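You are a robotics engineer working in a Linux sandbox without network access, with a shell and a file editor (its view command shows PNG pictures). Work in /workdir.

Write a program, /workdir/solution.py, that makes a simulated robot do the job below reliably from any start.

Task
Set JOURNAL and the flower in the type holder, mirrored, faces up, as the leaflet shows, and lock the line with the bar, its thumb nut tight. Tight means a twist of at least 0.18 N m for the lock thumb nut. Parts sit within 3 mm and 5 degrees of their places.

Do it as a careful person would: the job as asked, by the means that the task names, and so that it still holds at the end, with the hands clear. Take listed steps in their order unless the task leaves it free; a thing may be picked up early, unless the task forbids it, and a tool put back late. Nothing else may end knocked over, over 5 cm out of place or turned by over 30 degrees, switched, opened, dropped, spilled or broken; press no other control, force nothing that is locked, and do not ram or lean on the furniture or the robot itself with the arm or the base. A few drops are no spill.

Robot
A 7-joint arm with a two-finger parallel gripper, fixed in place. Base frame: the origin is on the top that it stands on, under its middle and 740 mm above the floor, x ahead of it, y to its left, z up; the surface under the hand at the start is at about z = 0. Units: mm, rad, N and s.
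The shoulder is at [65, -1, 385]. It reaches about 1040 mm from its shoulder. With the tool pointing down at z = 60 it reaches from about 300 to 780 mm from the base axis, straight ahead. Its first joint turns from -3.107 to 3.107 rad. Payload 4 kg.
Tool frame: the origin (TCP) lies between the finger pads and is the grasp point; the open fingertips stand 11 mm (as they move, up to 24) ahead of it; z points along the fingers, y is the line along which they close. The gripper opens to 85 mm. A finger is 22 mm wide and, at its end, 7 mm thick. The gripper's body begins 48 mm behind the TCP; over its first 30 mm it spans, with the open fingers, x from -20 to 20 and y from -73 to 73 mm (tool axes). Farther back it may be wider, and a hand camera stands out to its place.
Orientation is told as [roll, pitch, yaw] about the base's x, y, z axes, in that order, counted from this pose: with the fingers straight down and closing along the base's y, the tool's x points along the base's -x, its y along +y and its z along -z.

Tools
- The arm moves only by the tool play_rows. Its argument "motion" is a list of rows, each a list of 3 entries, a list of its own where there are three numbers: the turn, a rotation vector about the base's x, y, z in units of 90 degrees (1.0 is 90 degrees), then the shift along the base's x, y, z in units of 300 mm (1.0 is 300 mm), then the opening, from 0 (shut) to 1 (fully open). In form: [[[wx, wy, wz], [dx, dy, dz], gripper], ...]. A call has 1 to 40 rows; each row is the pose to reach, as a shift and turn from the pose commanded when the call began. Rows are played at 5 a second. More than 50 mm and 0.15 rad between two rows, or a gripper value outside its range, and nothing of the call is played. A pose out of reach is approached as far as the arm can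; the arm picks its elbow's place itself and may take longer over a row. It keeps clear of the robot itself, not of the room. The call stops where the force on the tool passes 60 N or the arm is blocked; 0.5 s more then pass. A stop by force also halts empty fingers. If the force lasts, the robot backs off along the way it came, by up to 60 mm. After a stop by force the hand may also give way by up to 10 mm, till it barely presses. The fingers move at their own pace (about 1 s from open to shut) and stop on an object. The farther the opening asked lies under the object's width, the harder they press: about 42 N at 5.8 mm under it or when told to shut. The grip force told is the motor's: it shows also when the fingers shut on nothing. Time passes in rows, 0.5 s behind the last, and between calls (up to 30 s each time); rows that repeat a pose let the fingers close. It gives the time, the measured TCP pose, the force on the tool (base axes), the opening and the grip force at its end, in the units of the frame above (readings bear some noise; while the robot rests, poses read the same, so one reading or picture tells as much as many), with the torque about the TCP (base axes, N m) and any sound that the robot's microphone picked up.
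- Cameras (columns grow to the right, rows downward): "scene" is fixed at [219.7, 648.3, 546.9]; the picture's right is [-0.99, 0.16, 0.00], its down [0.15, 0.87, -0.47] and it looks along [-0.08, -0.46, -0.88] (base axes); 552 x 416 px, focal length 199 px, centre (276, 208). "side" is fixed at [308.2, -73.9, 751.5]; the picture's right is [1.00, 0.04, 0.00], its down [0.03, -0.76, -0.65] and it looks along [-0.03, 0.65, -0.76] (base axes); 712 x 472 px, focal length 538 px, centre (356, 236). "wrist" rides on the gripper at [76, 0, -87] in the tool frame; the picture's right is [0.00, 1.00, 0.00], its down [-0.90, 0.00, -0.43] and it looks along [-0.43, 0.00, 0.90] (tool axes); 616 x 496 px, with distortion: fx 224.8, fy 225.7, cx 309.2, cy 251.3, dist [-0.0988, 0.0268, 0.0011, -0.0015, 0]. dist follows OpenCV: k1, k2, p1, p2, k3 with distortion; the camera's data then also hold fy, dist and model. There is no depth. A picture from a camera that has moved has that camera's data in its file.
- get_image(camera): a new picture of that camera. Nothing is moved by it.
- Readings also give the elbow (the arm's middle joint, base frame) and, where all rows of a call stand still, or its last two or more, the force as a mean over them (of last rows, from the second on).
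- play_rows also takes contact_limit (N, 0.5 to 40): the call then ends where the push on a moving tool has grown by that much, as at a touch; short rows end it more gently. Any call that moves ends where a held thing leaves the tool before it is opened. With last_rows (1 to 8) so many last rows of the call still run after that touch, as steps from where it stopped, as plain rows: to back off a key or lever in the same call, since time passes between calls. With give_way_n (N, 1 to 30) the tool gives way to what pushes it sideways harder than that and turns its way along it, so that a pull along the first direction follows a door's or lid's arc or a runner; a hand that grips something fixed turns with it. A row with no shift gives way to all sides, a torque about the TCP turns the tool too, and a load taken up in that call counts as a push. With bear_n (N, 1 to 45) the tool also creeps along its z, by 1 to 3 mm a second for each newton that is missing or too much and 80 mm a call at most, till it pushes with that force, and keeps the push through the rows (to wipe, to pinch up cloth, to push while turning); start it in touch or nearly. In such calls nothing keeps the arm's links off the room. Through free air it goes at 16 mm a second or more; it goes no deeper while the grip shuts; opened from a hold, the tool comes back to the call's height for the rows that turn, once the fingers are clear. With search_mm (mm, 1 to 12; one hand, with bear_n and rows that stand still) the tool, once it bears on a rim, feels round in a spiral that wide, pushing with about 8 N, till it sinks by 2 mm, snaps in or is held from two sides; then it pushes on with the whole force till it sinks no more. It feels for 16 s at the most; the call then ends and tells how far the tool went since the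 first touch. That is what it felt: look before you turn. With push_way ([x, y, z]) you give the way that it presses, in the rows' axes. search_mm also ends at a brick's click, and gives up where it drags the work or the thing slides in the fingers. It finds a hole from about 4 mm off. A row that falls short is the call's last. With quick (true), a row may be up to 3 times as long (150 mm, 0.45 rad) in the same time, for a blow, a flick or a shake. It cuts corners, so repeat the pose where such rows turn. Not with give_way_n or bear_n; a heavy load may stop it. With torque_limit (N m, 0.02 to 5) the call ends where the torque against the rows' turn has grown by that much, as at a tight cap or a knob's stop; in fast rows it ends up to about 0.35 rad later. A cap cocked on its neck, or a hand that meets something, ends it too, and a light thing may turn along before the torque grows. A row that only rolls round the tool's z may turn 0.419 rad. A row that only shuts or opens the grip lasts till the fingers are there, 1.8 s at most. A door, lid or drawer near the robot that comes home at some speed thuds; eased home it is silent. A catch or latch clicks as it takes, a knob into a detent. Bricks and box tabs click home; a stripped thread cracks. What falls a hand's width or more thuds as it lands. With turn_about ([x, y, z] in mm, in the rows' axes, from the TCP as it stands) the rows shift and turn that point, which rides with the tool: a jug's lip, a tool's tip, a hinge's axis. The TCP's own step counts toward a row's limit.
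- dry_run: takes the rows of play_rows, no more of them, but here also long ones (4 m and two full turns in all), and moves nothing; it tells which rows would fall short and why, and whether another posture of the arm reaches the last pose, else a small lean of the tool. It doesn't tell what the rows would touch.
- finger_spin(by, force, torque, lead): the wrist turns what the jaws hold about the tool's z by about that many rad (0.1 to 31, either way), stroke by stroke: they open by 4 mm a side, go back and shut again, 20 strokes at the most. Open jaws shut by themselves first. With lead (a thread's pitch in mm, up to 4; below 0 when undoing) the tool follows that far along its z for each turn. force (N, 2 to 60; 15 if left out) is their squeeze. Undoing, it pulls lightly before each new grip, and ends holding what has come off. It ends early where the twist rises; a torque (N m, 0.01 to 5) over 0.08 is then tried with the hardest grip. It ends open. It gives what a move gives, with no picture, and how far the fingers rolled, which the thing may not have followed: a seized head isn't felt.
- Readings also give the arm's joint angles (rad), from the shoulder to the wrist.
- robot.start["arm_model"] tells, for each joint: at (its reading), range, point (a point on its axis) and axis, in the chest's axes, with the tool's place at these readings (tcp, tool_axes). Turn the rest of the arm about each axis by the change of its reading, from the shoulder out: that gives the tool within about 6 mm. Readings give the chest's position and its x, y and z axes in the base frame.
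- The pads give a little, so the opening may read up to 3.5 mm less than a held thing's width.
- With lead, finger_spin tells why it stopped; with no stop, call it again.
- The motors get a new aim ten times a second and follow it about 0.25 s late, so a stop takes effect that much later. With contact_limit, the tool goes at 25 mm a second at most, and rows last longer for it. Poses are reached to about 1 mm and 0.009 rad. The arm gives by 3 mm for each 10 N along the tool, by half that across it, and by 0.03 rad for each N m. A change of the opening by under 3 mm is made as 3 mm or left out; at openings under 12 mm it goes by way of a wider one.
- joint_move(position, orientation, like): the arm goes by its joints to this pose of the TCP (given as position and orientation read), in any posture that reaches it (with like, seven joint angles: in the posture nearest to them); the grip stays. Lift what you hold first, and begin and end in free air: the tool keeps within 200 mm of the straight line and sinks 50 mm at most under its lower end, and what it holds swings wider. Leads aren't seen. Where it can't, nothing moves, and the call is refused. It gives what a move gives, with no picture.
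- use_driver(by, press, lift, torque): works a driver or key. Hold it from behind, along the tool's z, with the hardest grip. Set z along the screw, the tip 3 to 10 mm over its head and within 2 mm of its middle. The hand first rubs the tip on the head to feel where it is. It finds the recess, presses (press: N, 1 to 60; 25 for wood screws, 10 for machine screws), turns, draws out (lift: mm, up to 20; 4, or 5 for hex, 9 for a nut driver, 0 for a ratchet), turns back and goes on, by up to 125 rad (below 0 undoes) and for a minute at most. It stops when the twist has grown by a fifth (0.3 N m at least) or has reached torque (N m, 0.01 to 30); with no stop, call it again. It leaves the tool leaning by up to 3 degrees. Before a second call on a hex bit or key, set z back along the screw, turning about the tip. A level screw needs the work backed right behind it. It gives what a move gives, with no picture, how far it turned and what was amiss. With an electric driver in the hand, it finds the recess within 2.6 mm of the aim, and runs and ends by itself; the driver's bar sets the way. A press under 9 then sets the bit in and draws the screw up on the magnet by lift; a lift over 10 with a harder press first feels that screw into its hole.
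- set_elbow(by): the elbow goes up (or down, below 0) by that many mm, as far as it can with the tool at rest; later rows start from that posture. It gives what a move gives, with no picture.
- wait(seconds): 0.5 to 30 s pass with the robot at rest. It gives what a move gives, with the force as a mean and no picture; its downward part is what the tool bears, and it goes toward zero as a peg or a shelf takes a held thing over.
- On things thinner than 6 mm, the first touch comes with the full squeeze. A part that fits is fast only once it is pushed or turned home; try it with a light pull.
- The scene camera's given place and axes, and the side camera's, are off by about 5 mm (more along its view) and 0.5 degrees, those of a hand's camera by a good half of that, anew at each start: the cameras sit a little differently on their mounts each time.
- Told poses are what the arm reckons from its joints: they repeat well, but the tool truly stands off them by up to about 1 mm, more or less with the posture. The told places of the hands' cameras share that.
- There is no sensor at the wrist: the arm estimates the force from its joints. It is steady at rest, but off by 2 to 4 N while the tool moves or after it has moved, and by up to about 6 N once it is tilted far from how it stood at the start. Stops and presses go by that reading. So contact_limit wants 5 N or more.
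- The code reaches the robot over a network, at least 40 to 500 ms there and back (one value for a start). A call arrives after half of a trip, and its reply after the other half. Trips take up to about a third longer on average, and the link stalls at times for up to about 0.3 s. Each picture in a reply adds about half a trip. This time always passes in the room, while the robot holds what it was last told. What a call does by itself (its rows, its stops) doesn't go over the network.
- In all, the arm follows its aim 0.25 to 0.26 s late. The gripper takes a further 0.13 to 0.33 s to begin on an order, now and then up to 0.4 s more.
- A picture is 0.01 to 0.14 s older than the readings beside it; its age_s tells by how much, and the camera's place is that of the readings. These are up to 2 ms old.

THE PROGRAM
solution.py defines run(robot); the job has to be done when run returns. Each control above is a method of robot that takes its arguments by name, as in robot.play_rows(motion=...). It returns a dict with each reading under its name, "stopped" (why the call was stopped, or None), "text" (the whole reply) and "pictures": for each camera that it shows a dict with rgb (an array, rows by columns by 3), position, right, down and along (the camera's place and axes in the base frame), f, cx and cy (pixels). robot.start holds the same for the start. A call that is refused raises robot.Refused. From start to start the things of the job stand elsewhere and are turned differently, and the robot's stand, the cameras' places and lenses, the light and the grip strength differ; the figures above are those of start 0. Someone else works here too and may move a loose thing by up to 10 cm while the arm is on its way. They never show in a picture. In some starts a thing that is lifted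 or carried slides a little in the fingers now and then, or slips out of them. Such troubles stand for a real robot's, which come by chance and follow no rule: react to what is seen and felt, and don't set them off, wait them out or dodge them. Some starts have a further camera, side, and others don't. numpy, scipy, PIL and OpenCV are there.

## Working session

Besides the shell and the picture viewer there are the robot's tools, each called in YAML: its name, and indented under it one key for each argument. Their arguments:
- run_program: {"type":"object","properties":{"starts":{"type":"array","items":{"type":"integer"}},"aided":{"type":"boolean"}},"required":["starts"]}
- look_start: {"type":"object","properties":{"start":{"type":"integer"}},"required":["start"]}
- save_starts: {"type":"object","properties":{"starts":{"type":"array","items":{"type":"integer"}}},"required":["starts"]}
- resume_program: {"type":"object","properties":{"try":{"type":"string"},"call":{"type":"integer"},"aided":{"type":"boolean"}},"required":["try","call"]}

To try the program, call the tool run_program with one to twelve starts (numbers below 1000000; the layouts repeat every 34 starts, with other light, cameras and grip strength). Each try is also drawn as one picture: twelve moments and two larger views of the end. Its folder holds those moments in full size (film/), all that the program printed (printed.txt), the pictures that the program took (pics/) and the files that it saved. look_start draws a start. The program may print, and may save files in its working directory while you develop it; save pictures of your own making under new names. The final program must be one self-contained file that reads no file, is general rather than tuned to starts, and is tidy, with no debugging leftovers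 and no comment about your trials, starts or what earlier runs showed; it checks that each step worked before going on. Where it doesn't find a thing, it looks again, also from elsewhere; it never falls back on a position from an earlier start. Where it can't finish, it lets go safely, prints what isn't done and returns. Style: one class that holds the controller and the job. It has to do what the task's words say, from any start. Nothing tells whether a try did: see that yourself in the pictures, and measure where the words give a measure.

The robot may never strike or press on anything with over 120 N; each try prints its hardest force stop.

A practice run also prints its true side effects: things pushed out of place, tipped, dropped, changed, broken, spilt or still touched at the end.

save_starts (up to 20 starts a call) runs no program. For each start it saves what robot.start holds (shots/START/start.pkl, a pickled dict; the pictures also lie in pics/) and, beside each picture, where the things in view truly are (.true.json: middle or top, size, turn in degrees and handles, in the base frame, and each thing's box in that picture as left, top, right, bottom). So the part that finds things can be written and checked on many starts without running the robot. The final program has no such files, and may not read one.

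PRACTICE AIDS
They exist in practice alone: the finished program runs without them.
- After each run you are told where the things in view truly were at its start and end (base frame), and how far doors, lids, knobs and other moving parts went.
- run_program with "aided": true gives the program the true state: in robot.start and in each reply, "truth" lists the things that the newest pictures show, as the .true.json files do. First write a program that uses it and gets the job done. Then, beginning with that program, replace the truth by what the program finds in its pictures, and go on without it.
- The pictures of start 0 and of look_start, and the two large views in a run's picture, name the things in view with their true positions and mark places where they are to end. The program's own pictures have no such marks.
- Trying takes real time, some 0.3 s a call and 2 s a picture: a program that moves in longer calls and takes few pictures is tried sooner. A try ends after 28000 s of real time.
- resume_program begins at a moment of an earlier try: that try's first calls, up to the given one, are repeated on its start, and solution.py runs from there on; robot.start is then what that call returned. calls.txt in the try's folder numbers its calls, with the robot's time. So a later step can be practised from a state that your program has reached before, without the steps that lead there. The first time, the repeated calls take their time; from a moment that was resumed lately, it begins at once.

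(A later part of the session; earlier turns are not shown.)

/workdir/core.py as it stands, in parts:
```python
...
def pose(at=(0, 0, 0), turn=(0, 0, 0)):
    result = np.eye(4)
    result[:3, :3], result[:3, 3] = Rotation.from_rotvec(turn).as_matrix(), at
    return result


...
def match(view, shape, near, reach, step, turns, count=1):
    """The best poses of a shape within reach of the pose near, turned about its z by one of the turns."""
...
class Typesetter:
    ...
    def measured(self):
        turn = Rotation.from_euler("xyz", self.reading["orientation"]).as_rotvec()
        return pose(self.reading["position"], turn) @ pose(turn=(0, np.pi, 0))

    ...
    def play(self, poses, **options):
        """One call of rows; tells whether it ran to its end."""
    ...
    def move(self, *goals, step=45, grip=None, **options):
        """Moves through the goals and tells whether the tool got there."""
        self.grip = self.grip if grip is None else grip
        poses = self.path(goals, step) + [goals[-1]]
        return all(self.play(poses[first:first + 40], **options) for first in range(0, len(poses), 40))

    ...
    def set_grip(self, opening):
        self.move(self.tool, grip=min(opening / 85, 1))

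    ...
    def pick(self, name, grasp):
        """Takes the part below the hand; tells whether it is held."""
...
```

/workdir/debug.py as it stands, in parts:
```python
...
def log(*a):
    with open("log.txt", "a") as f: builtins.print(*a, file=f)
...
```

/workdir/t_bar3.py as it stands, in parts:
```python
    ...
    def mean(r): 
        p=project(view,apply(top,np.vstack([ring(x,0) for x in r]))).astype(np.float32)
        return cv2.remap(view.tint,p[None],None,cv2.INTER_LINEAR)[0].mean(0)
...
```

```bash
cd /workdir && python summ.py 038; cat runs/038_start154/printed.txt; ls runs/038_start154 | head -20
```

```text
038_start154 J:Sp O:pp U:p R:pp N:p A:p L:p flo:p bar:p[-19.7] nut:iSxx?iSp[-4.8]ttttttttttttttTtT | END [] cpu 30 
038_start155 J:Sp O:pp U:p!Sp R:p N:p A:p L:p flo:p!Sp bar:iSp[-20.2] nut:p[-4.6]ttttttttttttttTT | END [] cpu 43 
038_start156 J:Sp O:p U:p R:p N:p A:p L:p flo:p bar:p[-19.6] nut:p[-4.7]ttttttttttttttTT | END [] cpu 27 
038_start157 J:Sp O:p U:p R:xx?Sp[2.7] N:p A:p L:p flo:p bar:p[-20.1]d4 nut:iiSpg[-0.0]p[-5.1]ttttttttttttttTT | END [] cpu 43 
038_start159 J:Sp O:p U:p[2.5] R:p!Spgp N:p A:p L:p flo:p bar:p!iSp[-19.7] nut:p!iSp[-5.4]ttttttttttttttTT | END [] cpu 35 
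038_start160 J:Sp O:ppp U:p R:p N:p A:p L:p flo:xx?Sp bar:p[-19.9] nut:p[-0.2][-6.1]ttttttttttttttTttT | END [] cpu 42 
038_start161 J:Sp O:p U:p[2.7] R:pp N:pp A:p L:p!iSpgiSpgSp flo:p!Sp bar:iSp[-20.1] nut:iSp[-4.8]ttttttttttttttTT | END [] cpu 72 
038_start162 J:Sp O:p U:p R:p N:p A:p L:p flo:p bar:p[-18.6] nut:p!iSp[-4.8]ttttttttttttttTTd1 | END [] cpu 30 
038_start163 J:Sp O:p U:p R:p N:p A:p L:p flo:p bar:p[-20.1] nut:p[-5.0]ttttttttttttttTT | END [] cpu 24 
038_start164 J:Sp O:p U:p R:pp N:p A:p L:p flo:p bar:p[-20.4] nut:iSpg[0.6]p[-0.5][-4.6]ttttttttttttttTT | END [] cpu 37 
038_start165 J:Sp O:p U:p R:p N:p A:p L:p flo:xx?Sp bar:p[-20.0] nut:p[-4.7]ttttttttttttttTT | END [] cpu 40 
calls.txt
film
film.png
log.txt
pics
printed.txt
solution.py
v001.pkl
v002.pkl
v003.pkl
v004.pkl
v005.pkl
v006.pkl
v007.pkl
v008.pkl
v009.pkl
v010.pkl
v011.pkl
v012.pkl
v013.pkl
```

View /workdir/runs/038_start161/film.png

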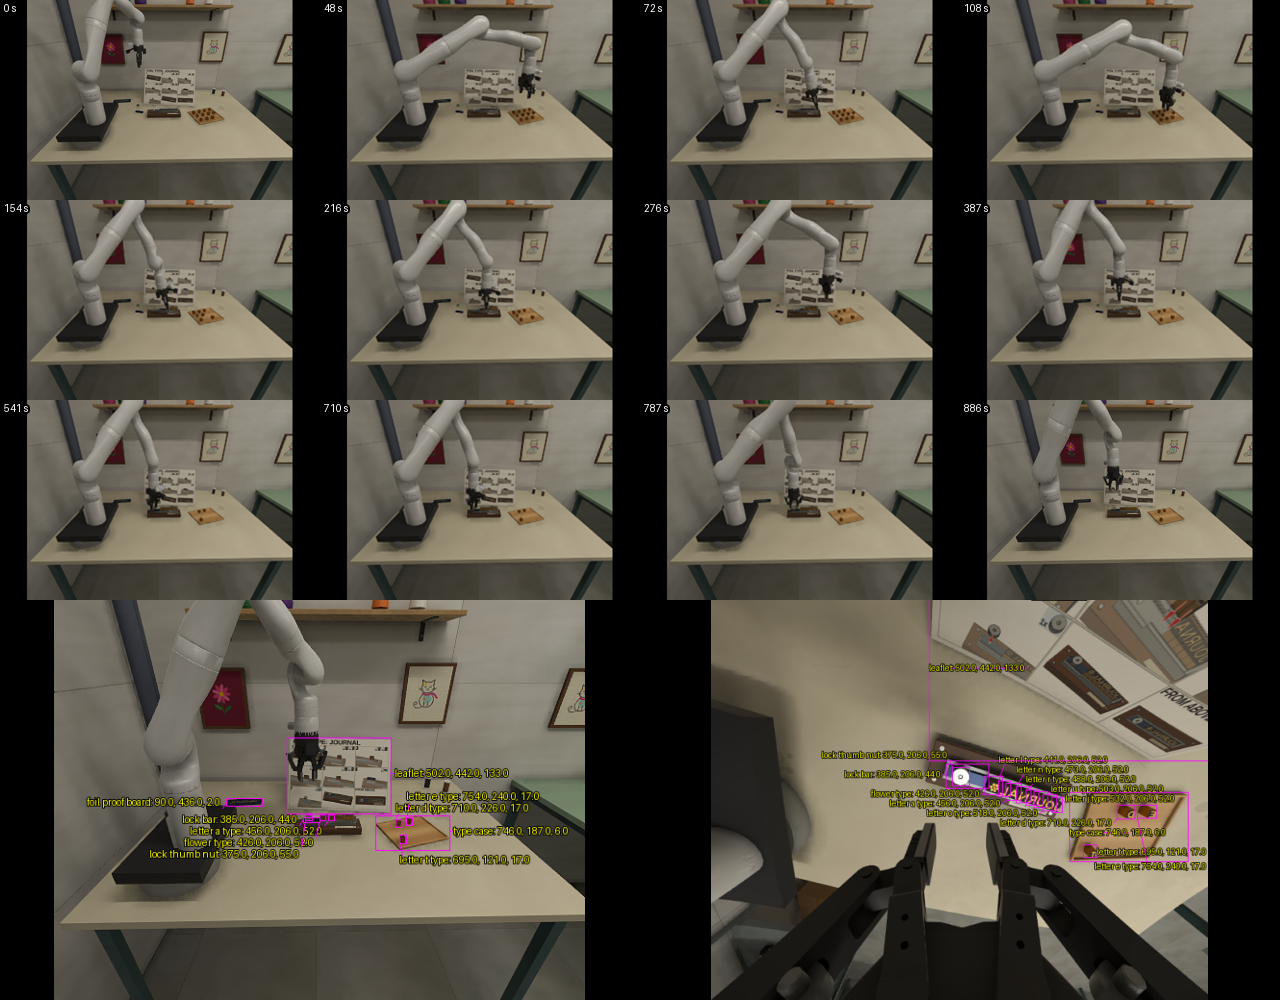

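```bash
cd /workdir && grep -l -E "^===== (D|E|T)$" runs/*/log.txt; echo; awk '{ if (length($0)>120) n++ } END {print n " lines over 120"}' core.py; python -c "import black" 2>&1; python -c "import pyflakes" 2>&1; python -c "import yapf" 2>&1; python --version; du -sh runs; df -h /workdir | tail -1
```

```text
65 lines over 120
Traceback (most recent call last):
  File "<string>", line 1, in <module>
    import black
ModuleNotFoundError: No module named 'black'
Traceback (most recent call last):
  File "<string>", line 1, in <module>
    import pyflakes
ModuleNotFoundError: No module named 'pyflakes'
Traceback (most recent call last):
  File "<string>", line 1, in <module>
    import yapf
ModuleNotFoundError: No module named 'yapf'
Python 3.13.15
9.5G	runs
/dev/vda        252G   12G   70G  14% /
```

```bash
cd /workdir && awk '/===== nut/,0' runs/038_start160/log.txt | cut -c1-260 | grep -v "set_grip<spin\|spin<set_nut" | tail -62
```

```text
218 355s  set_grip<pick [236.4, 370.1, 27.0] e[ 0.1 -0.1  0.4] F [0.1, 0.7, -0.5] o 24.3 26.8 j -0.0 0.1 0.3 j7 -0.2 el [217. 295. 641.] 
219 358s  carry<carry_beside [274.9, 317.9, 64.9] e[-0.6  0.3  0.3] F [-0.6, 0.4, -0.7] o 24.3 26.6 j -0.3 0.7 0.3 j7 0.6 el [282. 214. 671.] 
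220 360s  carry<onto_stud [275.9, 255.6, 94.5] e[ 0.2 -0.  -0.1] F [-0.3, -0.8, -0.8] o 24.3 26.8 j -0.3 0.7 0.3 j7 0.6 el [279. 163. 705.] 
221 pic 44 gauge<onto_stud
   GAUGE nut [0.96] (-70.3 0.3 67.9|124.0 t0.1) held [ 0.47  0.   26.61]  
222 362s  onto_stud<set_nut [275.6, 255.2, 91.8] e[-0.3 -0.   0.2] F [0.0, -0.7, -0.6] o 24.3 27.0 j -0.3 0.7 0.3 j7 0.6 el [279. 167. 703.] 
223 363s  feel<lower [276.2, 254.8, 86.4] e[ 0.3 -0.4 11.8] F [0.1, -0.3, -0.8] o 24.3 27.0 j -0.2 0.7 0.3 j7 0.6 el [281. 172. 699.] ["stopped in row 4: the force on the tool changed by as much as was asked; the commanded pose now lies on the row's line, as f
224 364s  lower<onto_stud [275.5, 255.7, 87.3] e[-0.4  0.5  0.7] F [0.2, 0.1, -0.9] o 24.3 26.4 j -0.3 0.7 0.3 j7 0.6 el [280. 172. 700.] 
   LOWER -0.2
225 pic 45 gauge<onto_stud
   GAUGE nut [0.95] (-69.7 -1.0 59.7|124.0 t0.1) held [-1.22  0.   27.63]  
226 366s  onto_stud<set_nut [274.4, 257.4, 93.2] e[-0.6  0.8  0.6] F [-0.1, 0.5, -0.4] o 24.3 26.8 j -0.3 0.7 0.3 j7 0.6 el [278. 166. 704.] 
227 367s  feel<lower [274.8, 256.0, 81.5] e[-0.2 -0.6  5.9] F [0.0, -0.3, -0.8] o 24.3 27.2 j -0.2 0.7 0.2 j7 0.6 el [280. 179. 696.] ["stopped in row 6: the force on the tool changed by as much as was asked; the commanded pose now lies on the row's line, as f
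228 368s  lower<onto_stud [274.8, 256.0, 81.5] e[-0.2 -0.6 -0.2] F [0.2, -2.6, -0.8] o 24.3 26.7 j -0.2 0.7 0.2 j7 0.6 el [280. 179. 696.] 
   LOWER -6.1
274 601s  nut_is_down<set_nut [275.3, 255.1, 95.9] e[-0.4 -0.5 -0.1] F [0.6, 2.2, -0.1] o 37.5 0.0 j -0.3 0.7 0.3 j7 0.6 el [276. 165. 706.] 
275 603s  set_grip<nut_is_down [275.2, 255.2, 96.0] e[-0.5 -0.4  0. ] F [0.7, 2.1, -0.1] o 0.0 21.6 j -0.3 0.7 0.3 j7 0.6 el [276. 164. 706.] 
276 605s  feel<nut_is_down [275.3, 255.6, 84.8] e[-0.4 -0.   3.8] F [-1.7, 0.2, 0.0] o 0.0 17.1 j -0.2 0.7 0.2 j7 0.6 el [279. 176. 698.] ["stopped in row 7: the force on the tool changed by as much as was asked; the commanded pose now lies on the row's line, 
277 606s  nut_is_down<set_nut [276.2, 255.6, 96.5] e[ 0.5 -0.   0.5] F [-0.6, -0.4, -1.4] o 0.0 22.0 j -0.3 0.7 0.3 j7 0.6 el [277. 164. 706.] 
278 608s  set_grip<nut_is_down [276.1, 255.6, 96.2] e[ 0.4 -0.   0.2] F [-0.7, -0.3, -1.4] o 42.3 0.1 j -0.3 0.7 0.3 j7 0.6 el [277. 164. 706.] 
   NUT_IS_DOWN True
279 609s  tighten<set_nut [275.9, 255.5, 77.7] e[ 0.2 -0.1 -0.3] F [0.0, 1.1, 0.1] o 42.3 0.1 j -0.2 0.7 0.2 j7 0.6 el [280. 183. 693.] 
280 611s  set_grip<tighten [275.4, 255.1, 77.6] e[-0.3 -0.5 -0.4] F [-1.6, -0.3, -0.1] o 24.9 27.1 j -0.2 0.7 0.2 j7 0.6 el [280. 184. 693.] 
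281 616s  tighten<set_nut [276.2, 255.4, 77.8] e[ 0.5 -0.2 -0.2] F [0.4, -0.3, 0.6] o 24.9 27.2 j 0.1 -0.5 0.2 j7 -0.8 el [226. 229. 697.] 
282 617s  set_grip<tighten [276.2, 255.4, 77.8] e[ 0.5 -0.2 -0.2] F [0.3, 0.3, -0.8] o 38.1 0.1 j 0.1 -0.5 0.2 j7 -0.8 el [226. 229. 697.] 
283 622s  tighten<set_nut [275.9, 255.4, 77.7] e[ 0.2 -0.2 -0.3] F [-0.2, 0.8, -1.4] o 38.1 0.0 j -0.2 0.7 0.2 j7 0.6 el [280. 183. 693.] 
284 624s  set_grip<tighten [275.5, 255.1, 77.8] e[-0.2 -0.5 -0.2] F [-1.9, 0.2, -1.4] o 24.9 27.2 j -0.2 0.7 0.2 j7 0.6 el [280. 183. 693.] 
285 628s  tighten<set_nut [276.2, 255.4, 77.6] e[ 0.5 -0.2 -0.4] F [-1.1, 0.8, -0.3] o 24.9 26.8 j 0.1 -0.5 0.2 j7 -0.8 el [226. 229. 696.] 
286 630s  set_grip<tighten [276.3, 255.4, 77.6] e[ 0.6 -0.2 -0.4] F [-1.5, 0.5, -1.0] o 38.1 0.2 j 0.1 -0.5 0.2 j7 -0.8 el [226. 229. 696.] 
287 635s  tighten<set_nut [276.0, 255.7, 77.9] e[ 0.3  0.1 -0.1] F [-1.2, -0.4, -0.4] o 38.1 0.1 j -0.2 0.7 0.2 j7 0.6 el [279. 184. 694.] 
288 637s  set_grip<tighten [275.4, 255.3, 78.0] e[-0.3 -0.3  0. ] F [-2.6, -1.8, 0.0] o 24.9 26.4 j -0.2 0.7 0.2 j7 0.6 el [279. 183. 694.] 
289 641s  tighten<set_nut [276.1, 255.6, 77.9] e[ 0.4 -0.  -0.1] F [-0.2, 0.1, -0.9] o 24.9 27.1 j 0.1 -0.5 0.2 j7 -0.8 el [225. 229. 697.] 
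290 643s  set_grip<tighten [276.1, 255.6, 77.8] e[ 0.4 -0.  -0.2] F [-0.2, 0.5, -0.9] o 38.1 0.1 j 0.1 -0.5 0.2 j7 -0.8 el [226. 229. 697.] 
291 648s  tighten<set_nut [276.0, 255.5, 77.8] e[ 0.3 -0.1 -0.2] F [-1.2, -0.4, 0.1] o 38.1 0.1 j -0.2 0.7 0.2 j7 0.6 el [280. 183. 694.] 
292 650s  set_grip<tighten [275.4, 255.1, 77.9] e[-0.3 -0.5 -0.1] F [-2.4, -0.8, 0.3] o 24.9 27.0 j -0.2 0.7 0.2 j7 0.6 el [280. 183. 694.] 
293 654s  tighten<set_nut [275.8, 255.6, 77.6] e[ 0.1 -0.  -0.4] F [-0.8, 0.5, -0.4] o 24.9 26.9 j 0.1 -0.5 0.2 j7 -0.8 el [227. 228. 697.] 
294 656s  set_grip<tighten [275.8, 255.5, 77.5] e[ 0.1 -0.1 -0.5] F [-0.7, 0.2, -1.6] o 38.1 0.0 j 0.1 -0.5 0.2 j7 -0.8 el [227. 228. 697.] 
295 661s  tighten<set_nut [275.8, 254.8, 77.6] e[ 0.1 -0.8 -0.4] F [0.7, 0.1, -0.3] o 38.1 0.0 j -0.2 0.7 0.2 j7 0.6 el [282. 181. 693.] 
296 663s  set_grip<tighten [275.6, 254.7, 77.7] e[-0.1 -0.9 -0.3] F [-0.9, -0.5, 1.2] o 24.9 26.7 j -0.2 0.7 0.2 j7 0.6 el [282. 181. 693.] 
297 668s  tighten<set_nut [275.8, 255.7, 77.8] e[ 0.1  0.1 -0.2] F [-1.8, -1.0, 0.5] o 24.9 26.2 j 0.1 -0.5 0.2 j7 -0.8 el [225. 229. 697.] 
298 669s  set_grip<tighten [275.8, 255.7, 77.7] e[ 0.1  0.1 -0.3] F [-1.0, -0.1, -1.0] o 38.1 0.0 j 0.1 -0.5 0.2 j7 -0.8 el [225. 229. 697.] 
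299 674s  tighten<set_nut [275.7, 255.4, 77.7] e[ 0.  -0.2 -0.3] F [0.0, 0.6, -1.3] o 38.1 0.0 j -0.2 0.7 0.2 j7 0.6 el [278. 185. 694.] 
300 676s  set_grip<tighten [275.4, 255.2, 77.8] e[-0.3 -0.4 -0.2] F [-1.5, -0.2, 1.7] o 24.9 26.6 j -0.2 0.7 0.2 j7 0.6 el [278. 185. 694.] 
301 680s  tighten<set_nut [275.9, 255.6, 77.6] e[ 0.2 -0.  -0.4] F [-0.3, 1.0, 0.6] o 24.9 26.8 j 0.1 -0.5 0.2 j7 -0.8 el [227. 228. 697.] 
302 682s  set_grip<tighten [275.9, 255.6, 77.6] e[ 0.2 -0.  -0.4] F [-0.5, 0.1, 0.0] o 38.1 0.1 j 0.1 -0.5 0.2 j7 -0.8 el [227. 228. 697.] 
303 687s  tighten<set_nut [276.0, 255.4, 77.6] e[ 0.3 -0.2 -0.4] F [-1.0, -0.2, -1.0] o 38.1 0.1 j -0.2 0.7 0.2 j7 0.6 el [283. 181. 693.] 
304 688s  set_grip<tighten [275.8, 254.9, 77.7] e[ 0.1 -0.7 -0.3] F [-2.5, -0.9, -1.1] o 24.9 26.9 j -0.2 0.7 0.2 j7 0.6 el [283. 181. 693.] 
305 693s  tighten<set_nut [275.8, 255.5, 77.9] e[ 0.1 -0.1 -0.1] F [-0.9, -0.2, 0.8] o 24.9 26.6 j 0.1 -0.5 0.2 j7 -0.8 el [226. 228. 697.] 
306 695s  set_grip<tighten [275.8, 255.5, 77.8] e[ 0.1 -0.1 -0.2] F [-0.6, 0.5, -0.6] o 38.1 0.0 j 0.1 -0.5 0.2 j7 -0.8 el [226. 228. 697.] 
307 700s  tighten<set_nut [275.8, 255.2, 77.8] e[ 0.1 -0.4 -0.2] F [-1.4, -0.2, -1.3] o 37.5 0.1 j -0.2 0.7 0.2 j7 0.6 el [281. 183. 693.] 
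308 702s  set_grip<tighten [275.4, 255.0, 77.9] e[-0.3 -0.6 -0.1] F [-2.5, -0.7, -1.4] o 24.9 26.5 j -0.2 0.7 0.2 j7 0.6 el [281. 183. 693.] 
309 706s  tighten<set_nut [275.9, 255.5, 78.0] e[ 0.2 -0.1  0. ] F [-0.5, 0.1, -2.4] o 24.9 26.7 j 0.1 -0.5 0.2 j7 -0.8 el [225. 230. 697.] 
310 708s  set_grip<tighten [275.9, 255.5, 78.0] e[ 0.2 -0.1  0. ] F [-0.5, -0.2, -2.5] o 37.5 0.0 j 0.1 -0.5 0.2 j7 -0.8 el [225. 230. 697.] 
311 713s  tighten<set_nut [276.2, 255.6, 77.9] e[ 0.5 -0.  -0.1] F [0.1, -0.1, -0.2] o 37.5 0.1 j -0.2 0.7 0.2 j7 0.6 el [280. 183. 693.] 
312 723s finger_spin spin<tighten [274.6, 256.4, 77.6]  F [-0.5, -0.6, -0.6] o 37.5 0.1 j 0.1 -0.5 0.2 j7 -0.8 el [223. 231. 696.] ['fingers rolled: 2.601', 'strokes: 2']
314 729s  spin<tighten [275.4, 255.6, 78.6] e[-0.3 -0.   0.6] F [-0.7, -0.3, -1.5] o 37.5 0.1 j -0.2 0.7 0.2 j7 0.6 el [279. 183. 694.] 
315 738s finger_spin spin<tighten [274.3, 256.5, 78.0]  F [-1.7, 0.0, -0.9] o 37.5 0.0 j 0.1 -0.5 0.2 j7 -0.8 el [223. 230. 697.] ['fingers rolled: 2.601', 'strokes: 2']
317 744s  spin<tighten [275.2, 255.6, 78.2] e[-0.5 -0.   0.2] F [-0.4, 0.0, -0.7] o 37.5 0.1 j -0.2 0.7 0.2 j7 0.6 el [280. 182. 694.] 
318 756s finger_spin spin<tighten [275.1, 255.6, 78.0]  F [0.0, 0.8, -1.1] o 38.1 0.0 j -0.2 0.7 0.2 j7 0.6 el [279. 183. 694.] ['fingers rolled: 0.017', 'strokes: 2', 'stopped: the twist at the wrist rose to the torque asked for']
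320 759s  spin<tighten [275.1, 255.6, 78.0] e[-0.6 -0.   0. ] F [-0.8, -0.8, -1.0] o 38.1 0.1 j -0.2 0.7 0.2 j7 0.6 el [279. 183. 694.] 
321 760s   [274.8, 255.0, 220.2] e[-0.9 -0.6  0.2] F [0.5, -0.3, -0.4] o 38.1 0.0 j -0.6 0.4 0.7 j7 0.9 el [223.  57. 769.] 
END [] cpu 42
```

```bash
cd /workdir && python - <<'E'
import glob,re,numpy as np
out={}
for f in glob.glob('runs/*/log.txt'):
    L=open(f).read()
    v=[float(m[2]) for m in re.finditer(r'set_grip<pick.* o ([-\d.]+) ([-\d.]+)',L) if 14<float(m[1])<18]
    if v: out[int(f.split('start')[1].split('/')[0].split('_')[0])]=np.median(v)
print(len(out)); print(np.round(sorted(out.values()),0))
print(sorted(out,key=out.get)[:8])
E
for d in runs/034* runs/038*; do echo -n "$d "; grep "finger_spin spin<tighten" $d/log.txt | sed -E "s/.*fingers rolled: ([-0-9.]+).*/\1/" | tr '\n' ' '; grep -m1 "set_grip<tighten" $d/log.txt | sed -E 's/.* o ([0-9.]+ [0-9.]+).*/\1/'; done
```

```text
65
[20. 20. 21. 21. 22. 22. 23. 25. 25. 25. 26. 26. 27. 27. 27. 28. 28. 28.
 29. 29. 30. 30. 30. 30. 30. 30. 31. 31. 32. 32. 32. 32. 33. 33. 34. 34.
 34. 35. 35. 35. 36. 36. 36. 37. 37. 37. 38. 39. 39. 39. 40. 40. 40. 40.
 40. 41. 41. 41. 42. 43. 43. 43. 43. 43. 44.]
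[154, 120, 111, 122, 134, 140, 141, 14]
runs/034_start142 0.367 24.0 36.8
runs/034_start143 0.035 24.4 35.6
runs/034_start144 0.017 25.0 32.8
runs/034_start145 0.384 24.8 33.3
runs/034_start146 0.681 24.4 24.7
runs/034_start147 0.192 24.8 36.7
runs/034_start148 2.601 0.367 24.9 29.7
runs/034_start149 0.017 24.7 39.2
runs/034_start150 0.367 24.8 26.0
runs/034_start151 0.384 24.8 27.7
runs/034_start152 0.017 24.8 35.3
runs/034_start153 2.601 0.0 24.8 31.9
runs/038_start154 2.601 0.384 24.9 20.0
runs/038_start155 0.367 24.8 36.5
runs/038_start156 0.0 24.7 44.4
runs/038_start157 0.035 24.8 30.6
runs/038_start159 0.017 24.4 40.0
runs/038_start160 2.601 2.601 0.017 24.9 27.1
runs/038_start161 0.262 24.4 43.2
runs/038_start162 0.017 24.8 41.0
runs/038_start163 0.035 24.8 39.1
runs/038_start164 0.0 24.3 28.5
runs/038_start165 0.035 24.8 32.7
```

```bash
cd /workdir && cat > dev_twist.py <<'E'

def run(robot):
    job = Typesetter(robot)
    job.grip = 38 / 85
    base = job.tool.copy()
    def nut():
        r = robot.get_image(camera='wrist')
        return [t['yaw'] for t in r['truth'] if 'nut' in t['name']]
    def tz():
        return robot.wait(seconds=1)['torque'][2]
    def turned(a):
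        return pose(base[:3, 3]) @ pose(turn=(0, 0, a)) @ pose(-base[:3, 3]) @ base
    print('nut', nut())
    for k in range(2):
        job.move(base); job.set_grip(0)
        out = []
        for a in (0.1, 0.2, 0.3, 0.45, 0.6):
            job.move(turned(-a)); out.append(tz())
        job.set_grip(38); out.append(tz())
        print('forward', out, 'nut', nut())
    # undo in steps
    job.move(turned(-1.2)); job.set_grip(0)
    for a in np.arange(0.1, 1.3, 0.1):
        job.move(turned(-1.2 + a)); print('undo %.1f' % a, tz(), nut())
    for a in np.arange(0.1, 1.5, 0.1):
        job.move(turned(-a)); print('redo %.1f' % a, tz(), nut())
    job.set_grip(38); print('open', tz(), nut())
E
cat core.py dev_twist.py > solution.py; tail -3 runs/038_start160/calls.txt | cut -c1-200
```

```text
319 757.6 s play_rows
320 758.7 s play_rows
321 760.3 s play_rows
```

resume_program:
  try: "038_start160"
  call: 320
  aided: true

```text
start 160: the program ran to its end; ended at 887 s after 114 calls; force stops 0; side effects: none; picture: runs/039_start160/film.png
truly, at the start (base frame, mm): letter j type middle [708.0, 333.0, 17.0], turned -10.0 degrees; letter o type middle [655.0, 293.0, 17.0], turned -10.0 degrees; letter u type middle [601.0, 253.0, 17.0], turned -10.0 degrees; letter r type middle [700.0, 285.0, 17.0], turned -10.0 degrees; letter n type middle [609.0, 301.0, 17.0], turned -10.0 degrees; letter a type middle [572.0, 356.0, 17.0], turned -10.0 degrees; letter l type middle [564.0, 308.0, 17.0], turned -10.0 degrees; flower type middle [647.0, 246.0, 17.0], turned -10.0 degrees; lock bar middle [254.0, 152.0, 5.0], turned 39.0 degrees; lock thumb nut middle [235.0, 371.0, 6.0], turned -9.0 degrees; letter t type middle [556.0, 261.0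, 17.0], turned -10.0 degrees; letter d type middle [617.0, 348.0, 17.0], turned -10.0 degrees; type case middle [632.0, 297.0, 6.0], turned -10.0 degrees; letter e type middle [663.0, 340.0, 17.0], turned -10.0 degrees; leaflet middle [425.0, 584.0, 133.0], turned 6.0 degrees
truly, at the end (base frame, mm): letter j type middle [432.0, 256.0, 52.0], turned 0.0 degrees; letter o type middle [418.0, 256.0, 52.0], turned 0.0 degrees; letter u type middle [403.0, 256.0, 52.0], turned 0.0 degrees; letter r type middle [388.0, 256.0, 52.0], turned 0.0 degrees; letter n type middle [373.0, 256.0, 52.0], turned 0.0 degrees; letter a type middle [356.0, 256.0, 52.0], turned 0.0 degrees; letter l type middle [342.0, 256.0, 52.0], turned 0.0 degrees; flower type middle [326.0, 256.0, 52.0], turned 0.0 degrees; lock bar middle [285.0, 256.0, 44.0], turned 0.0 degrees; lock thumb nut middle [275.0, 256.0, 55.0], turned 27.0 degrees; letter t type middle [556.0, 261.0, 17.0], turned -10.0 degrees; leaflet middle [425.0, 584.0, 133.0], turned 6.0 degrees; letter d type middle [617.0, 348.0, 17.0], turned -10.0 degrees; type case middle [632.0, 297.0, 6.0], turned -10.0 degrees; foil proof board middle [-10.0, 486.0, 2.0], turned 6.0 degrees; letter e type middle [663.0, 340.0, 17.0], turned -10.0 degrees
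nut [27.0]
forward [0.14, -0.17, -0.17, 0.01, 0.14, 0.08] nut [26.0]
forward [-0.1, -0.02, -0.18, 0.02, 0.19, 0.06] nut [26.0]
undo 0.1 0.15 [26.0]
undo 0.2 -0.01 [26.0]
undo 0.3 -0.14 [26.0]
undo 0.4 0.05 [27.0]
undo 0.5 -0.04 [27.0]
undo 0.6 0.01 [27.0]
undo 0.7 0.2 [27.0]
undo 0.8 -0.17 [27.0]
undo 0.9 -0.15 [28.0]
undo 1.0 0.11 [28.0]
undo 1.1 0.04 [28.0]
undo 1.2 0.12 [28.0]
redo 0.1 0.14 [28.0]
redo 0.2 -0.06 [28.0]
redo 0.3 0.01 [28.0]
redo 0.4 0.17 [28.0]
redo 0.5 0.04 [28.0]
redo 0.6 0.14 [28.0]
redo 0.7 -0.08 [28.0]
redo 0.8 0.05 [28.0]
redo 0.9 0.16 [28.0]
redo 1.0 0.33 [27.0]
redo 1.1 -0.12 [27.0]
redo 1.2 0.21 [27.0]
redo 1.3 -0.01 [27.0]
redo 1.4 -0.16 [27.0]
open 0.04 [27.0]
```

```bash
cd /workdir && for s in 160 154; do grep "finger_spin" runs/038_start$s/log.txt | tail -7 | sed -E "s/^([0-9]+ [0-9]+s).*(\['fingers.*)/\1 \2/" ; done; cat > dev_twist.py <<'E'

def run(robot):
    job = Typesetter(robot)
    job.grip = 38 / 85
    base = job.tool.copy()
    def nut():
        r = robot.get_image(camera='wrist')
        return [t['yaw'] for t in r['truth'] if 'nut' in t['name']]
    print('nut', nut())
    for force in (4, 4, 4, 4, 4, 4, 8, 8, 15, 15):
        job.reading = robot.finger_spin(by=2.0, force=force, torque=0.05, lead=1.25)
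        why = job.reading['stopped']; rolled = [l for l in job.reading['text'].split('\n') if 'rolled' in l]
        job.tool = job.measured(); job.set_grip(38); job.move(base)
        print(force, rolled, why, nut())
E
cat core.py dev_twist.py > solution.py
```

```text
262 545s ['fingers rolled: 2.601', 'strokes: 2']
265 560s ['fingers rolled: 2.601', 'strokes: 2']
268 575s ['fingers rolled: 2.601', 'strokes: 2']
271 596s ['fingers rolled: 1.239', 'strokes: 3', 'stopped: the twist at the wrist rose to the torque asked for']
312 723s ['fingers rolled: 2.601', 'strokes: 2']
315 738s ['fingers rolled: 2.601', 'strokes: 2']
318 756s ['fingers rolled: 0.017', 'strokes: 2', 'stopped: the twist at the wrist rose to the torque asked for']
276 558s ['fingers rolled: 2.601', 'strokes: 2']
279 574s ['fingers rolled: 2.601', 'strokes: 2']
282 590s ['fingers rolled: 2.601', 'strokes: 2']
285 605s ['fingers rolled: 2.601', 'strokes: 2']
288 628s ['fingers rolled: 2.025', 'strokes: 3', 'stopped: the twist at the wrist rose to the torque asked for']
329 760s ['fingers rolled: 2.601', 'strokes: 2']
332 780s ['fingers rolled: 0.384', 'strokes: 2', 'stopped: the twist at the wrist rose to the torque asked for']
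```

resume_program:
  try: "038_start160"
  call: 270
  aided: true

```text
start 160: the program ran to its end; ended at 727 s after 41 calls; force stops 0; side effects: none; picture: runs/040_start160/film.png
truly, at the start (base frame, mm): letter j type middle [708.0, 333.0, 17.0], turned -10.0 degrees; letter o type middle [655.0, 293.0, 17.0], turned -10.0 degrees; letter u type middle [601.0, 253.0, 17.0], turned -10.0 degrees; letter r type middle [700.0, 285.0, 17.0], turned -10.0 degrees; letter n type middle [609.0, 301.0, 17.0], turned -10.0 degrees; letter a type middle [572.0, 356.0, 17.0], turned -10.0 degrees; letter l type middle [564.0, 308.0, 17.0], turned -10.0 degrees; flower type middle [647.0, 246.0, 17.0], turned -10.0 degrees; lock bar middle [254.0, 152.0, 5.0], turned 39.0 degrees; lock thumb nut middle [235.0, 371.0, 6.0], turned -9.0 degrees; letter t type middle [556.0, 261.0, 17.0], turned -10.0 degrees; letter d type middle [617.0, 348.0, 17.0], turned -10.0 degrees; type case middle [632.0, 297.0, 6.0], turned -10.0 degrees; letter e type middle [663.0, 340.0, 17.0], turned -10.0 degrees; leaflet middle [425.0, 584.0, 133.0], turned 6.0 degrees
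truly, at the end (base frame, mm): letter j type middle [432.0, 256.0, 52.0], turned 0.0 degrees; letter o type middle [418.0, 256.0, 52.0], turned 0.0 degrees; letter u type middle [403.0, 256.0, 52.0], turned 0.0 degrees; letter r type middle [388.0, 256.0, 52.0], turned 0.0 degrees; letter n type middle [373.0, 256.0, 52.0], turned 0.0 degrees; letter a type middle [356.0, 256.0, 52.0], turned 0.0 degrees; letter l type middle [342.0, 256.0, 52.0], turned 0.0 degrees; flower type middle [326.0, 256.0, 52.0], turned 0.0 degrees; lock bar middle [285.0, 256.0, 45.0], turned 0.0 degrees; lock thumb nut middle [275.0, 256.0, 55.0], turned 48.0 degrees; letter t type middle [556.0, 261.0, 17.0], turned -10.0 degrees; leaflet middle [425.0, 584.0, 133.0], turned 6.0 degrees; letter d type middle [617.0, 348.0, 17.0], turned -10.0 degrees; type case middle [632.0, 297.0, 6.0], turned -10.0 degrees; foil proof board middle [-10.0, 486.0, 2.0], turned 6.0 degrees; letter e type middle [663.0, 340.0, 17.0], turned -10.0 degrees
nut [114.0]
4 ['fingers rolled: 0.733'] the twist at the wrist rose to the torque asked for [57.0]
4 ['fingers rolled: 0.035'] the twist at the wrist rose to the torque asked for [55.0]
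4 ['fingers rolled: 0.0'] the twist at the wrist rose to the torque asked for [50.0]
4 ['fingers rolled: 0.0'] the twist at the wrist rose to the torque asked for [48.0]
4 ['fingers rolled: 0.0'] the twist at the wrist rose to the torque asked for [47.0]
4 ['fingers rolled: 0.0'] the twist at the wrist rose to the torque asked for [48.0]
8 ['fingers rolled: 0.0'] the twist at the wrist rose to the torque asked for [48.0]
8 ['fingers rolled: 0.0'] the twist at the wrist rose to the torque asked for [48.0]
15 ['fingers rolled: 0.0'] the twist at the wrist rose to the torque asked for [47.0]
15 ['fingers rolled: 0.0'] the twist at the wrist rose to the torque asked for [48.0]
```

resume_program:
  try: "038_start154"
  call: 287
  aided: true

```text
start 154: the program ran to its end; ended at 758 s after 41 calls; force stops 0; side effects: none; picture: runs/041_start154/film.png
truly, at the start (base frame, mm): letter j type middle [723.0, 128.0, 17.0], turned -37.0 degrees; letter o type middle [657.0, 117.0, 17.0], turned -37.0 degrees; letter u type middle [592.0, 107.0, 17.0], turned -37.0 degrees; letter r type middle [694.0, 90.0, 17.0], turned -37.0 degrees; letter n type middle [620.0, 145.0, 17.0], turned -37.0 degrees; letter a type middle [613.0, 211.0, 17.0], turned -37.0 degrees; letter l type middle [584.0, 173.0, 17.0], turned -37.0 degrees; flower type middle [628.0, 79.0, 17.0], turned -37.0 degrees; lock bar middle [397.0, 364.0, 5.0], turned 42.0 degrees; lock thumb nut middle [186.0, 332.0, 6.0], turned 84.0 degrees; leaflet middle [411.0, 527.0, 133.0], turned -3.0 degrees; letter t type middle [555.0, 134.0, 17.0], turned -37.0 degrees; letter d type middle [649.0, 183.0, 17.0], turned -37.0 degrees; type case middle [639.0, 131.0, 6.0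], turned -37.0 degrees
truly, at the end (base frame, mm): letter j type middle [482.0, 206.0, 52.0], turned 0.0 degrees; letter o type middle [468.0, 206.0, 52.0], turned 1.0 degrees; letter u type middle [452.0, 206.0, 52.0], turned 0.0 degrees; letter r type middle [438.0, 206.0, 52.0], turned 0.0 degrees; letter n type middle [423.0, 206.0, 52.0], turned 0.0 degrees; letter a type middle [406.0, 206.0, 52.0], turned 0.0 degrees; letter l type middle [391.0, 206.0, 52.0], turned 0.0 degrees; flower type middle [375.0, 206.0, 52.0], turned 0.0 degrees; lock bar middle [335.0, 206.0, 45.0], turned 0.0 degrees; lock thumb nut middle [325.0, 206.0, 55.0], turned 66.0 degrees; letter t type middle [555.0, 134.0, 17.0], turned -37.0 degrees; leaflet middle [411.0, 527.0, 133.0], turned -3.0 degrees; letter d type middle [649.0, 183.0, 17.0], turned -37.0 degrees; type case middle [639.0, 131.0, 6.0], turned -37.0 degrees; letter e type middle [686.0, 156.0, 17.0], turned -37.0 degrees; foil proof board middle [40.0, 436.0, 2.0], turned 6.0 degrees
nut [-169.0]
4 ['fingers rolled: 2.007'] None [76.0]
4 ['fingers rolled: 0.017'] the twist at the wrist rose to the torque asked for [65.0]
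4 ['fingers rolled: 0.017'] the twist at the wrist rose to the torque asked for [65.0]
4 ['fingers rolled: 0.0'] the twist at the wrist rose to the torque asked for [66.0]
4 ['fingers rolled: 0.0'] the twist at the wrist rose to the torque asked for [65.0]
4 ['fingers rolled: 0.035'] the twist at the wrist rose to the torque asked for [66.0]
8 ['fingers rolled: 0.0'] the twist at the wrist rose to the torque asked for [66.0]
8 ['fingers rolled: 0.017'] the twist at the wrist rose to the torque asked for [66.0]
15 ['fingers rolled: 0.0'] the twist at the wrist rose to the torque asked for [65.0]
15 ['fingers rolled: 0.0'] the twist at the wrist rose to the torque asked for [66.0]
```

```bash
cd /workdir && tail -4 runs/038_start154/log.txt | cut -c1-150; cat > dev_twist.py <<'E'

def run(robot):
    job = Typesetter(robot)
    job.grip = 38 / 85
    base = job.tool.copy()
    def turned(a):
        return pose(base[:3, 3]) @ pose(turn=(0, 0, a)) @ pose(-base[:3, 3]) @ base
    def nut():
        r = robot.get_image(camera='wrist')
        return [t['yaw'] for t in r['truth'] if 'nut' in t['name']][0]
    out = [nut()]
    for k in range(16):
        job.move(base); job.set_grip(0); job.move(turned(-2.6)); job.set_grip(38)
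        out.append(nut())
    print(out)
    # mean twist at the wrist while the fingers slip, against the same turn with open fingers
    for grip in (0, 38, 0, 38):
        t = []
        for k in range(3):
            job.set_grip(38); job.move(base); job.set_grip(grip)
            for a in np.arange(0.13, 2.6, 0.13):
                job.play([turned(-a)]); t.append(job.reading['torque'][2])
        print(grip, '%.3f +- %.3f' % (np.mean(t), np.std(t) / len(t) ** 0.5))
    job.set_grip(38); print(nut())
E
cat core.py dev_twist.py > solution.py
```

```text
333 782s  set_grip<spin [324.3, 205.8, 78.5] e[0. 0. 0.] F [0.2, -0.4, -1.0] o 37.5 0.0 j -0.1 0.5 0.2 j7 0.4 el [304. 146. 695.] 
334 783s  spin<tighten [323.7, 205.2, 78.2] e[ 0.2 -0.1  0.2] F [0.9, -0.2, -0.4] o 37.5 0.1 j -0.2 0.7 0.2 j7 0.6 el [311. 135. 694.] 
335 785s   [323.2, 205.5, 219.9] e[-0.3  0.2 -0.1] F [-0.3, -1.2, -0.8] o 37.5 0.0 j -0.6 0.4 0.7 j7 0.9 el [230.  25. 769.] 
END [] cpu 30
```

resume_program:
  try: "038_start154"
  call: 334
  aided: true

```text
start 154: the program ran to its end; ended at 1324 s after 347 calls; force stops 0; side effects: none; picture: runs/042_start154/film.png
truly, at the start (base frame, mm): letter j type middle [723.0, 128.0, 17.0], turned -37.0 degrees; letter o type middle [657.0, 117.0, 17.0], turned -37.0 degrees; letter u type middle [592.0, 107.0, 17.0], turned -37.0 degrees; letter r type middle [694.0, 90.0, 17.0], turned -37.0 degrees; letter n type middle [620.0, 145.0, 17.0], turned -37.0 degrees; letter a type middle [613.0, 211.0, 17.0], turned -37.0 degrees; letter l type middle [584.0, 173.0, 17.0], turned -37.0 degrees; flower type middle [628.0, 79.0, 17.0], turned -37.0 degrees; lock bar middle [397.0, 364.0, 5.0], turned 42.0 degrees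; lock thumb nut middle [186.0, 332.0, 6.0], turned 84.0 degrees; leaflet middle [411.0, 527.0, 133.0], turned -3.0 degrees; letter t type middle [555.0, 134.0, 17.0], turned -37.0 degrees; letter d type middle [649.0, 183.0, 17.0], turned -37.0 degrees; type case middle [639.0, 131.0, 6.0], turned -37.0 degrees
truly, at the end (base frame, mm): letter j type middle [482.0, 206.0, 52.0], turned 0.0 degrees; letter o type middle [468.0, 206.0, 52.0], turned 1.0 degrees; letter u type middle [452.0, 206.0, 52.0], turned 0.0 degrees; letter r type middle [438.0, 206.0, 52.0], turned 0.0 degrees; letter n type middle [423.0, 206.0, 52.0], turned 0.0 degrees; letter a type middle [406.0, 206.0, 52.0], turned 0.0 degrees; letter l type middle [391.0, 206.0, 52.0], turned 0.0 degrees; flower type middle [375.0, 206.0, 52.0], turned 0.0 degrees; lock bar middle [335.0, 206.0, 44.0], turned 0.0 degrees; lock thumb nut middle [325.0, 206.0, 55.0], turned 39.0 degrees; letter t type middle [555.0, 134.0, 17.0], turned -37.0 degrees; leaflet middle [411.0, 527.0, 133.0], turned -3.0 degrees; letter d type middle [649.0, 183.0, 17.0], turned -37.0 degrees; type case middle [639.0, 131.0, 6.0], turned -37.0 degrees; letter e type middle [686.0, 156.0, 17.0], turned -37.0 degrees; foil proof board middle [40.0, 436.0, 2.0], turned 6.0 degrees
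[47.0, 46.0, 46.0, 46.0, 45.0, 45.0, 45.0, 44.0, 44.0, 44.0, 43.0, 43.0, 43.0, 42.0, 42.0, 42.0, 41.0]
0 -0.007 +- 0.012
38 -0.107 +- 0.008
0 -0.010 +- 0.011
38 -0.112 +- 0.008
39.0
```

```bash
cd /workdir && grep -h "CHECK_LINE" runs/024*/log.txt runs/034*/log.txt runs/038*/log.txt | python -c "
import sys,re,ast
bad=0;n=0;mins=[]
for l in sys.stdin:
    m=re.match(r'\s*CHECK_LINE (\[.*?\]) (\[.*\])',l); s=ast.literal_eval(m[1]); d=ast.literal_eval(m[2])
    if s:
        n+=1; mins.append(min(s))
        if len(d)<len(s): print(l.strip())
print(n, sorted(mins)[:12])
"; grep -h "SIGHT" runs/024*/log.txt runs/034*/log.txt runs/038*/log.txt | python -c "
import sys,re,ast,collections
S=collections.defaultdict(list)
for l in sys.stdin:
    m=re.match(r'\s*SIGHT (\S+) (True|False) (\[.*?\])',l); s=ast.literal_eval(m[3])
    v=max(s[0],s[1]-0.1) if m[1] not in('bar','nut') else max(s)
    S[m[1],m[2]].append(round(v,2))
for k in sorted(S): print(k,len(S[k]),sorted(S[k])[:6] if k[1]=='True' else sorted(S[k]))
"
```

```text
47 [0.87, 0.87, 0.87, 0.89, 0.9, 0.9, 0.9, 0.9, 0.9, 0.9, 0.91, 0.91]
('A', 'False') 1 [0.23]
('A', 'True') 71 [0.87, 0.88, 0.89, 0.89, 0.89, 0.89]
('J', 'True') 70 [0.88, 0.88, 0.89, 0.89, 0.89, 0.89]
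('L', 'True') 73 [0.74, 0.78, 0.81, 0.83, 0.84, 0.85]
('N', 'True') 72 [0.82, 0.85, 0.86, 0.87, 0.87, 0.87]
('O', 'False') 1 [0.16]
('O', 'True') 85 [0.87, 0.87, 0.87, 0.87, 0.88, 0.88]
('R', 'False') 2 [0.26, 0.28]
('R', 'True') 85 [0.75, 0.81, 0.83, 0.84, 0.84, 0.84]
('U', 'False') 1 [0.32]
('U', 'True') 72 [0.8, 0.87, 0.88, 0.88, 0.88, 0.88]
('bar', 'True') 55 [0.91, 0.91, 0.93, 0.94, 0.95, 0.95]
('flower', 'False') 4 [0.15, 0.18, 0.19, 0.21]
('flower', 'True') 78 [0.86, 0.87, 0.87, 0.88, 0.88, 0.88]
('nut', 'False') 2 [0.07, 0.19]
('nut', 'True') 52 [0.82, 0.82, 0.84, 0.84, 0.86, 0.87]
```

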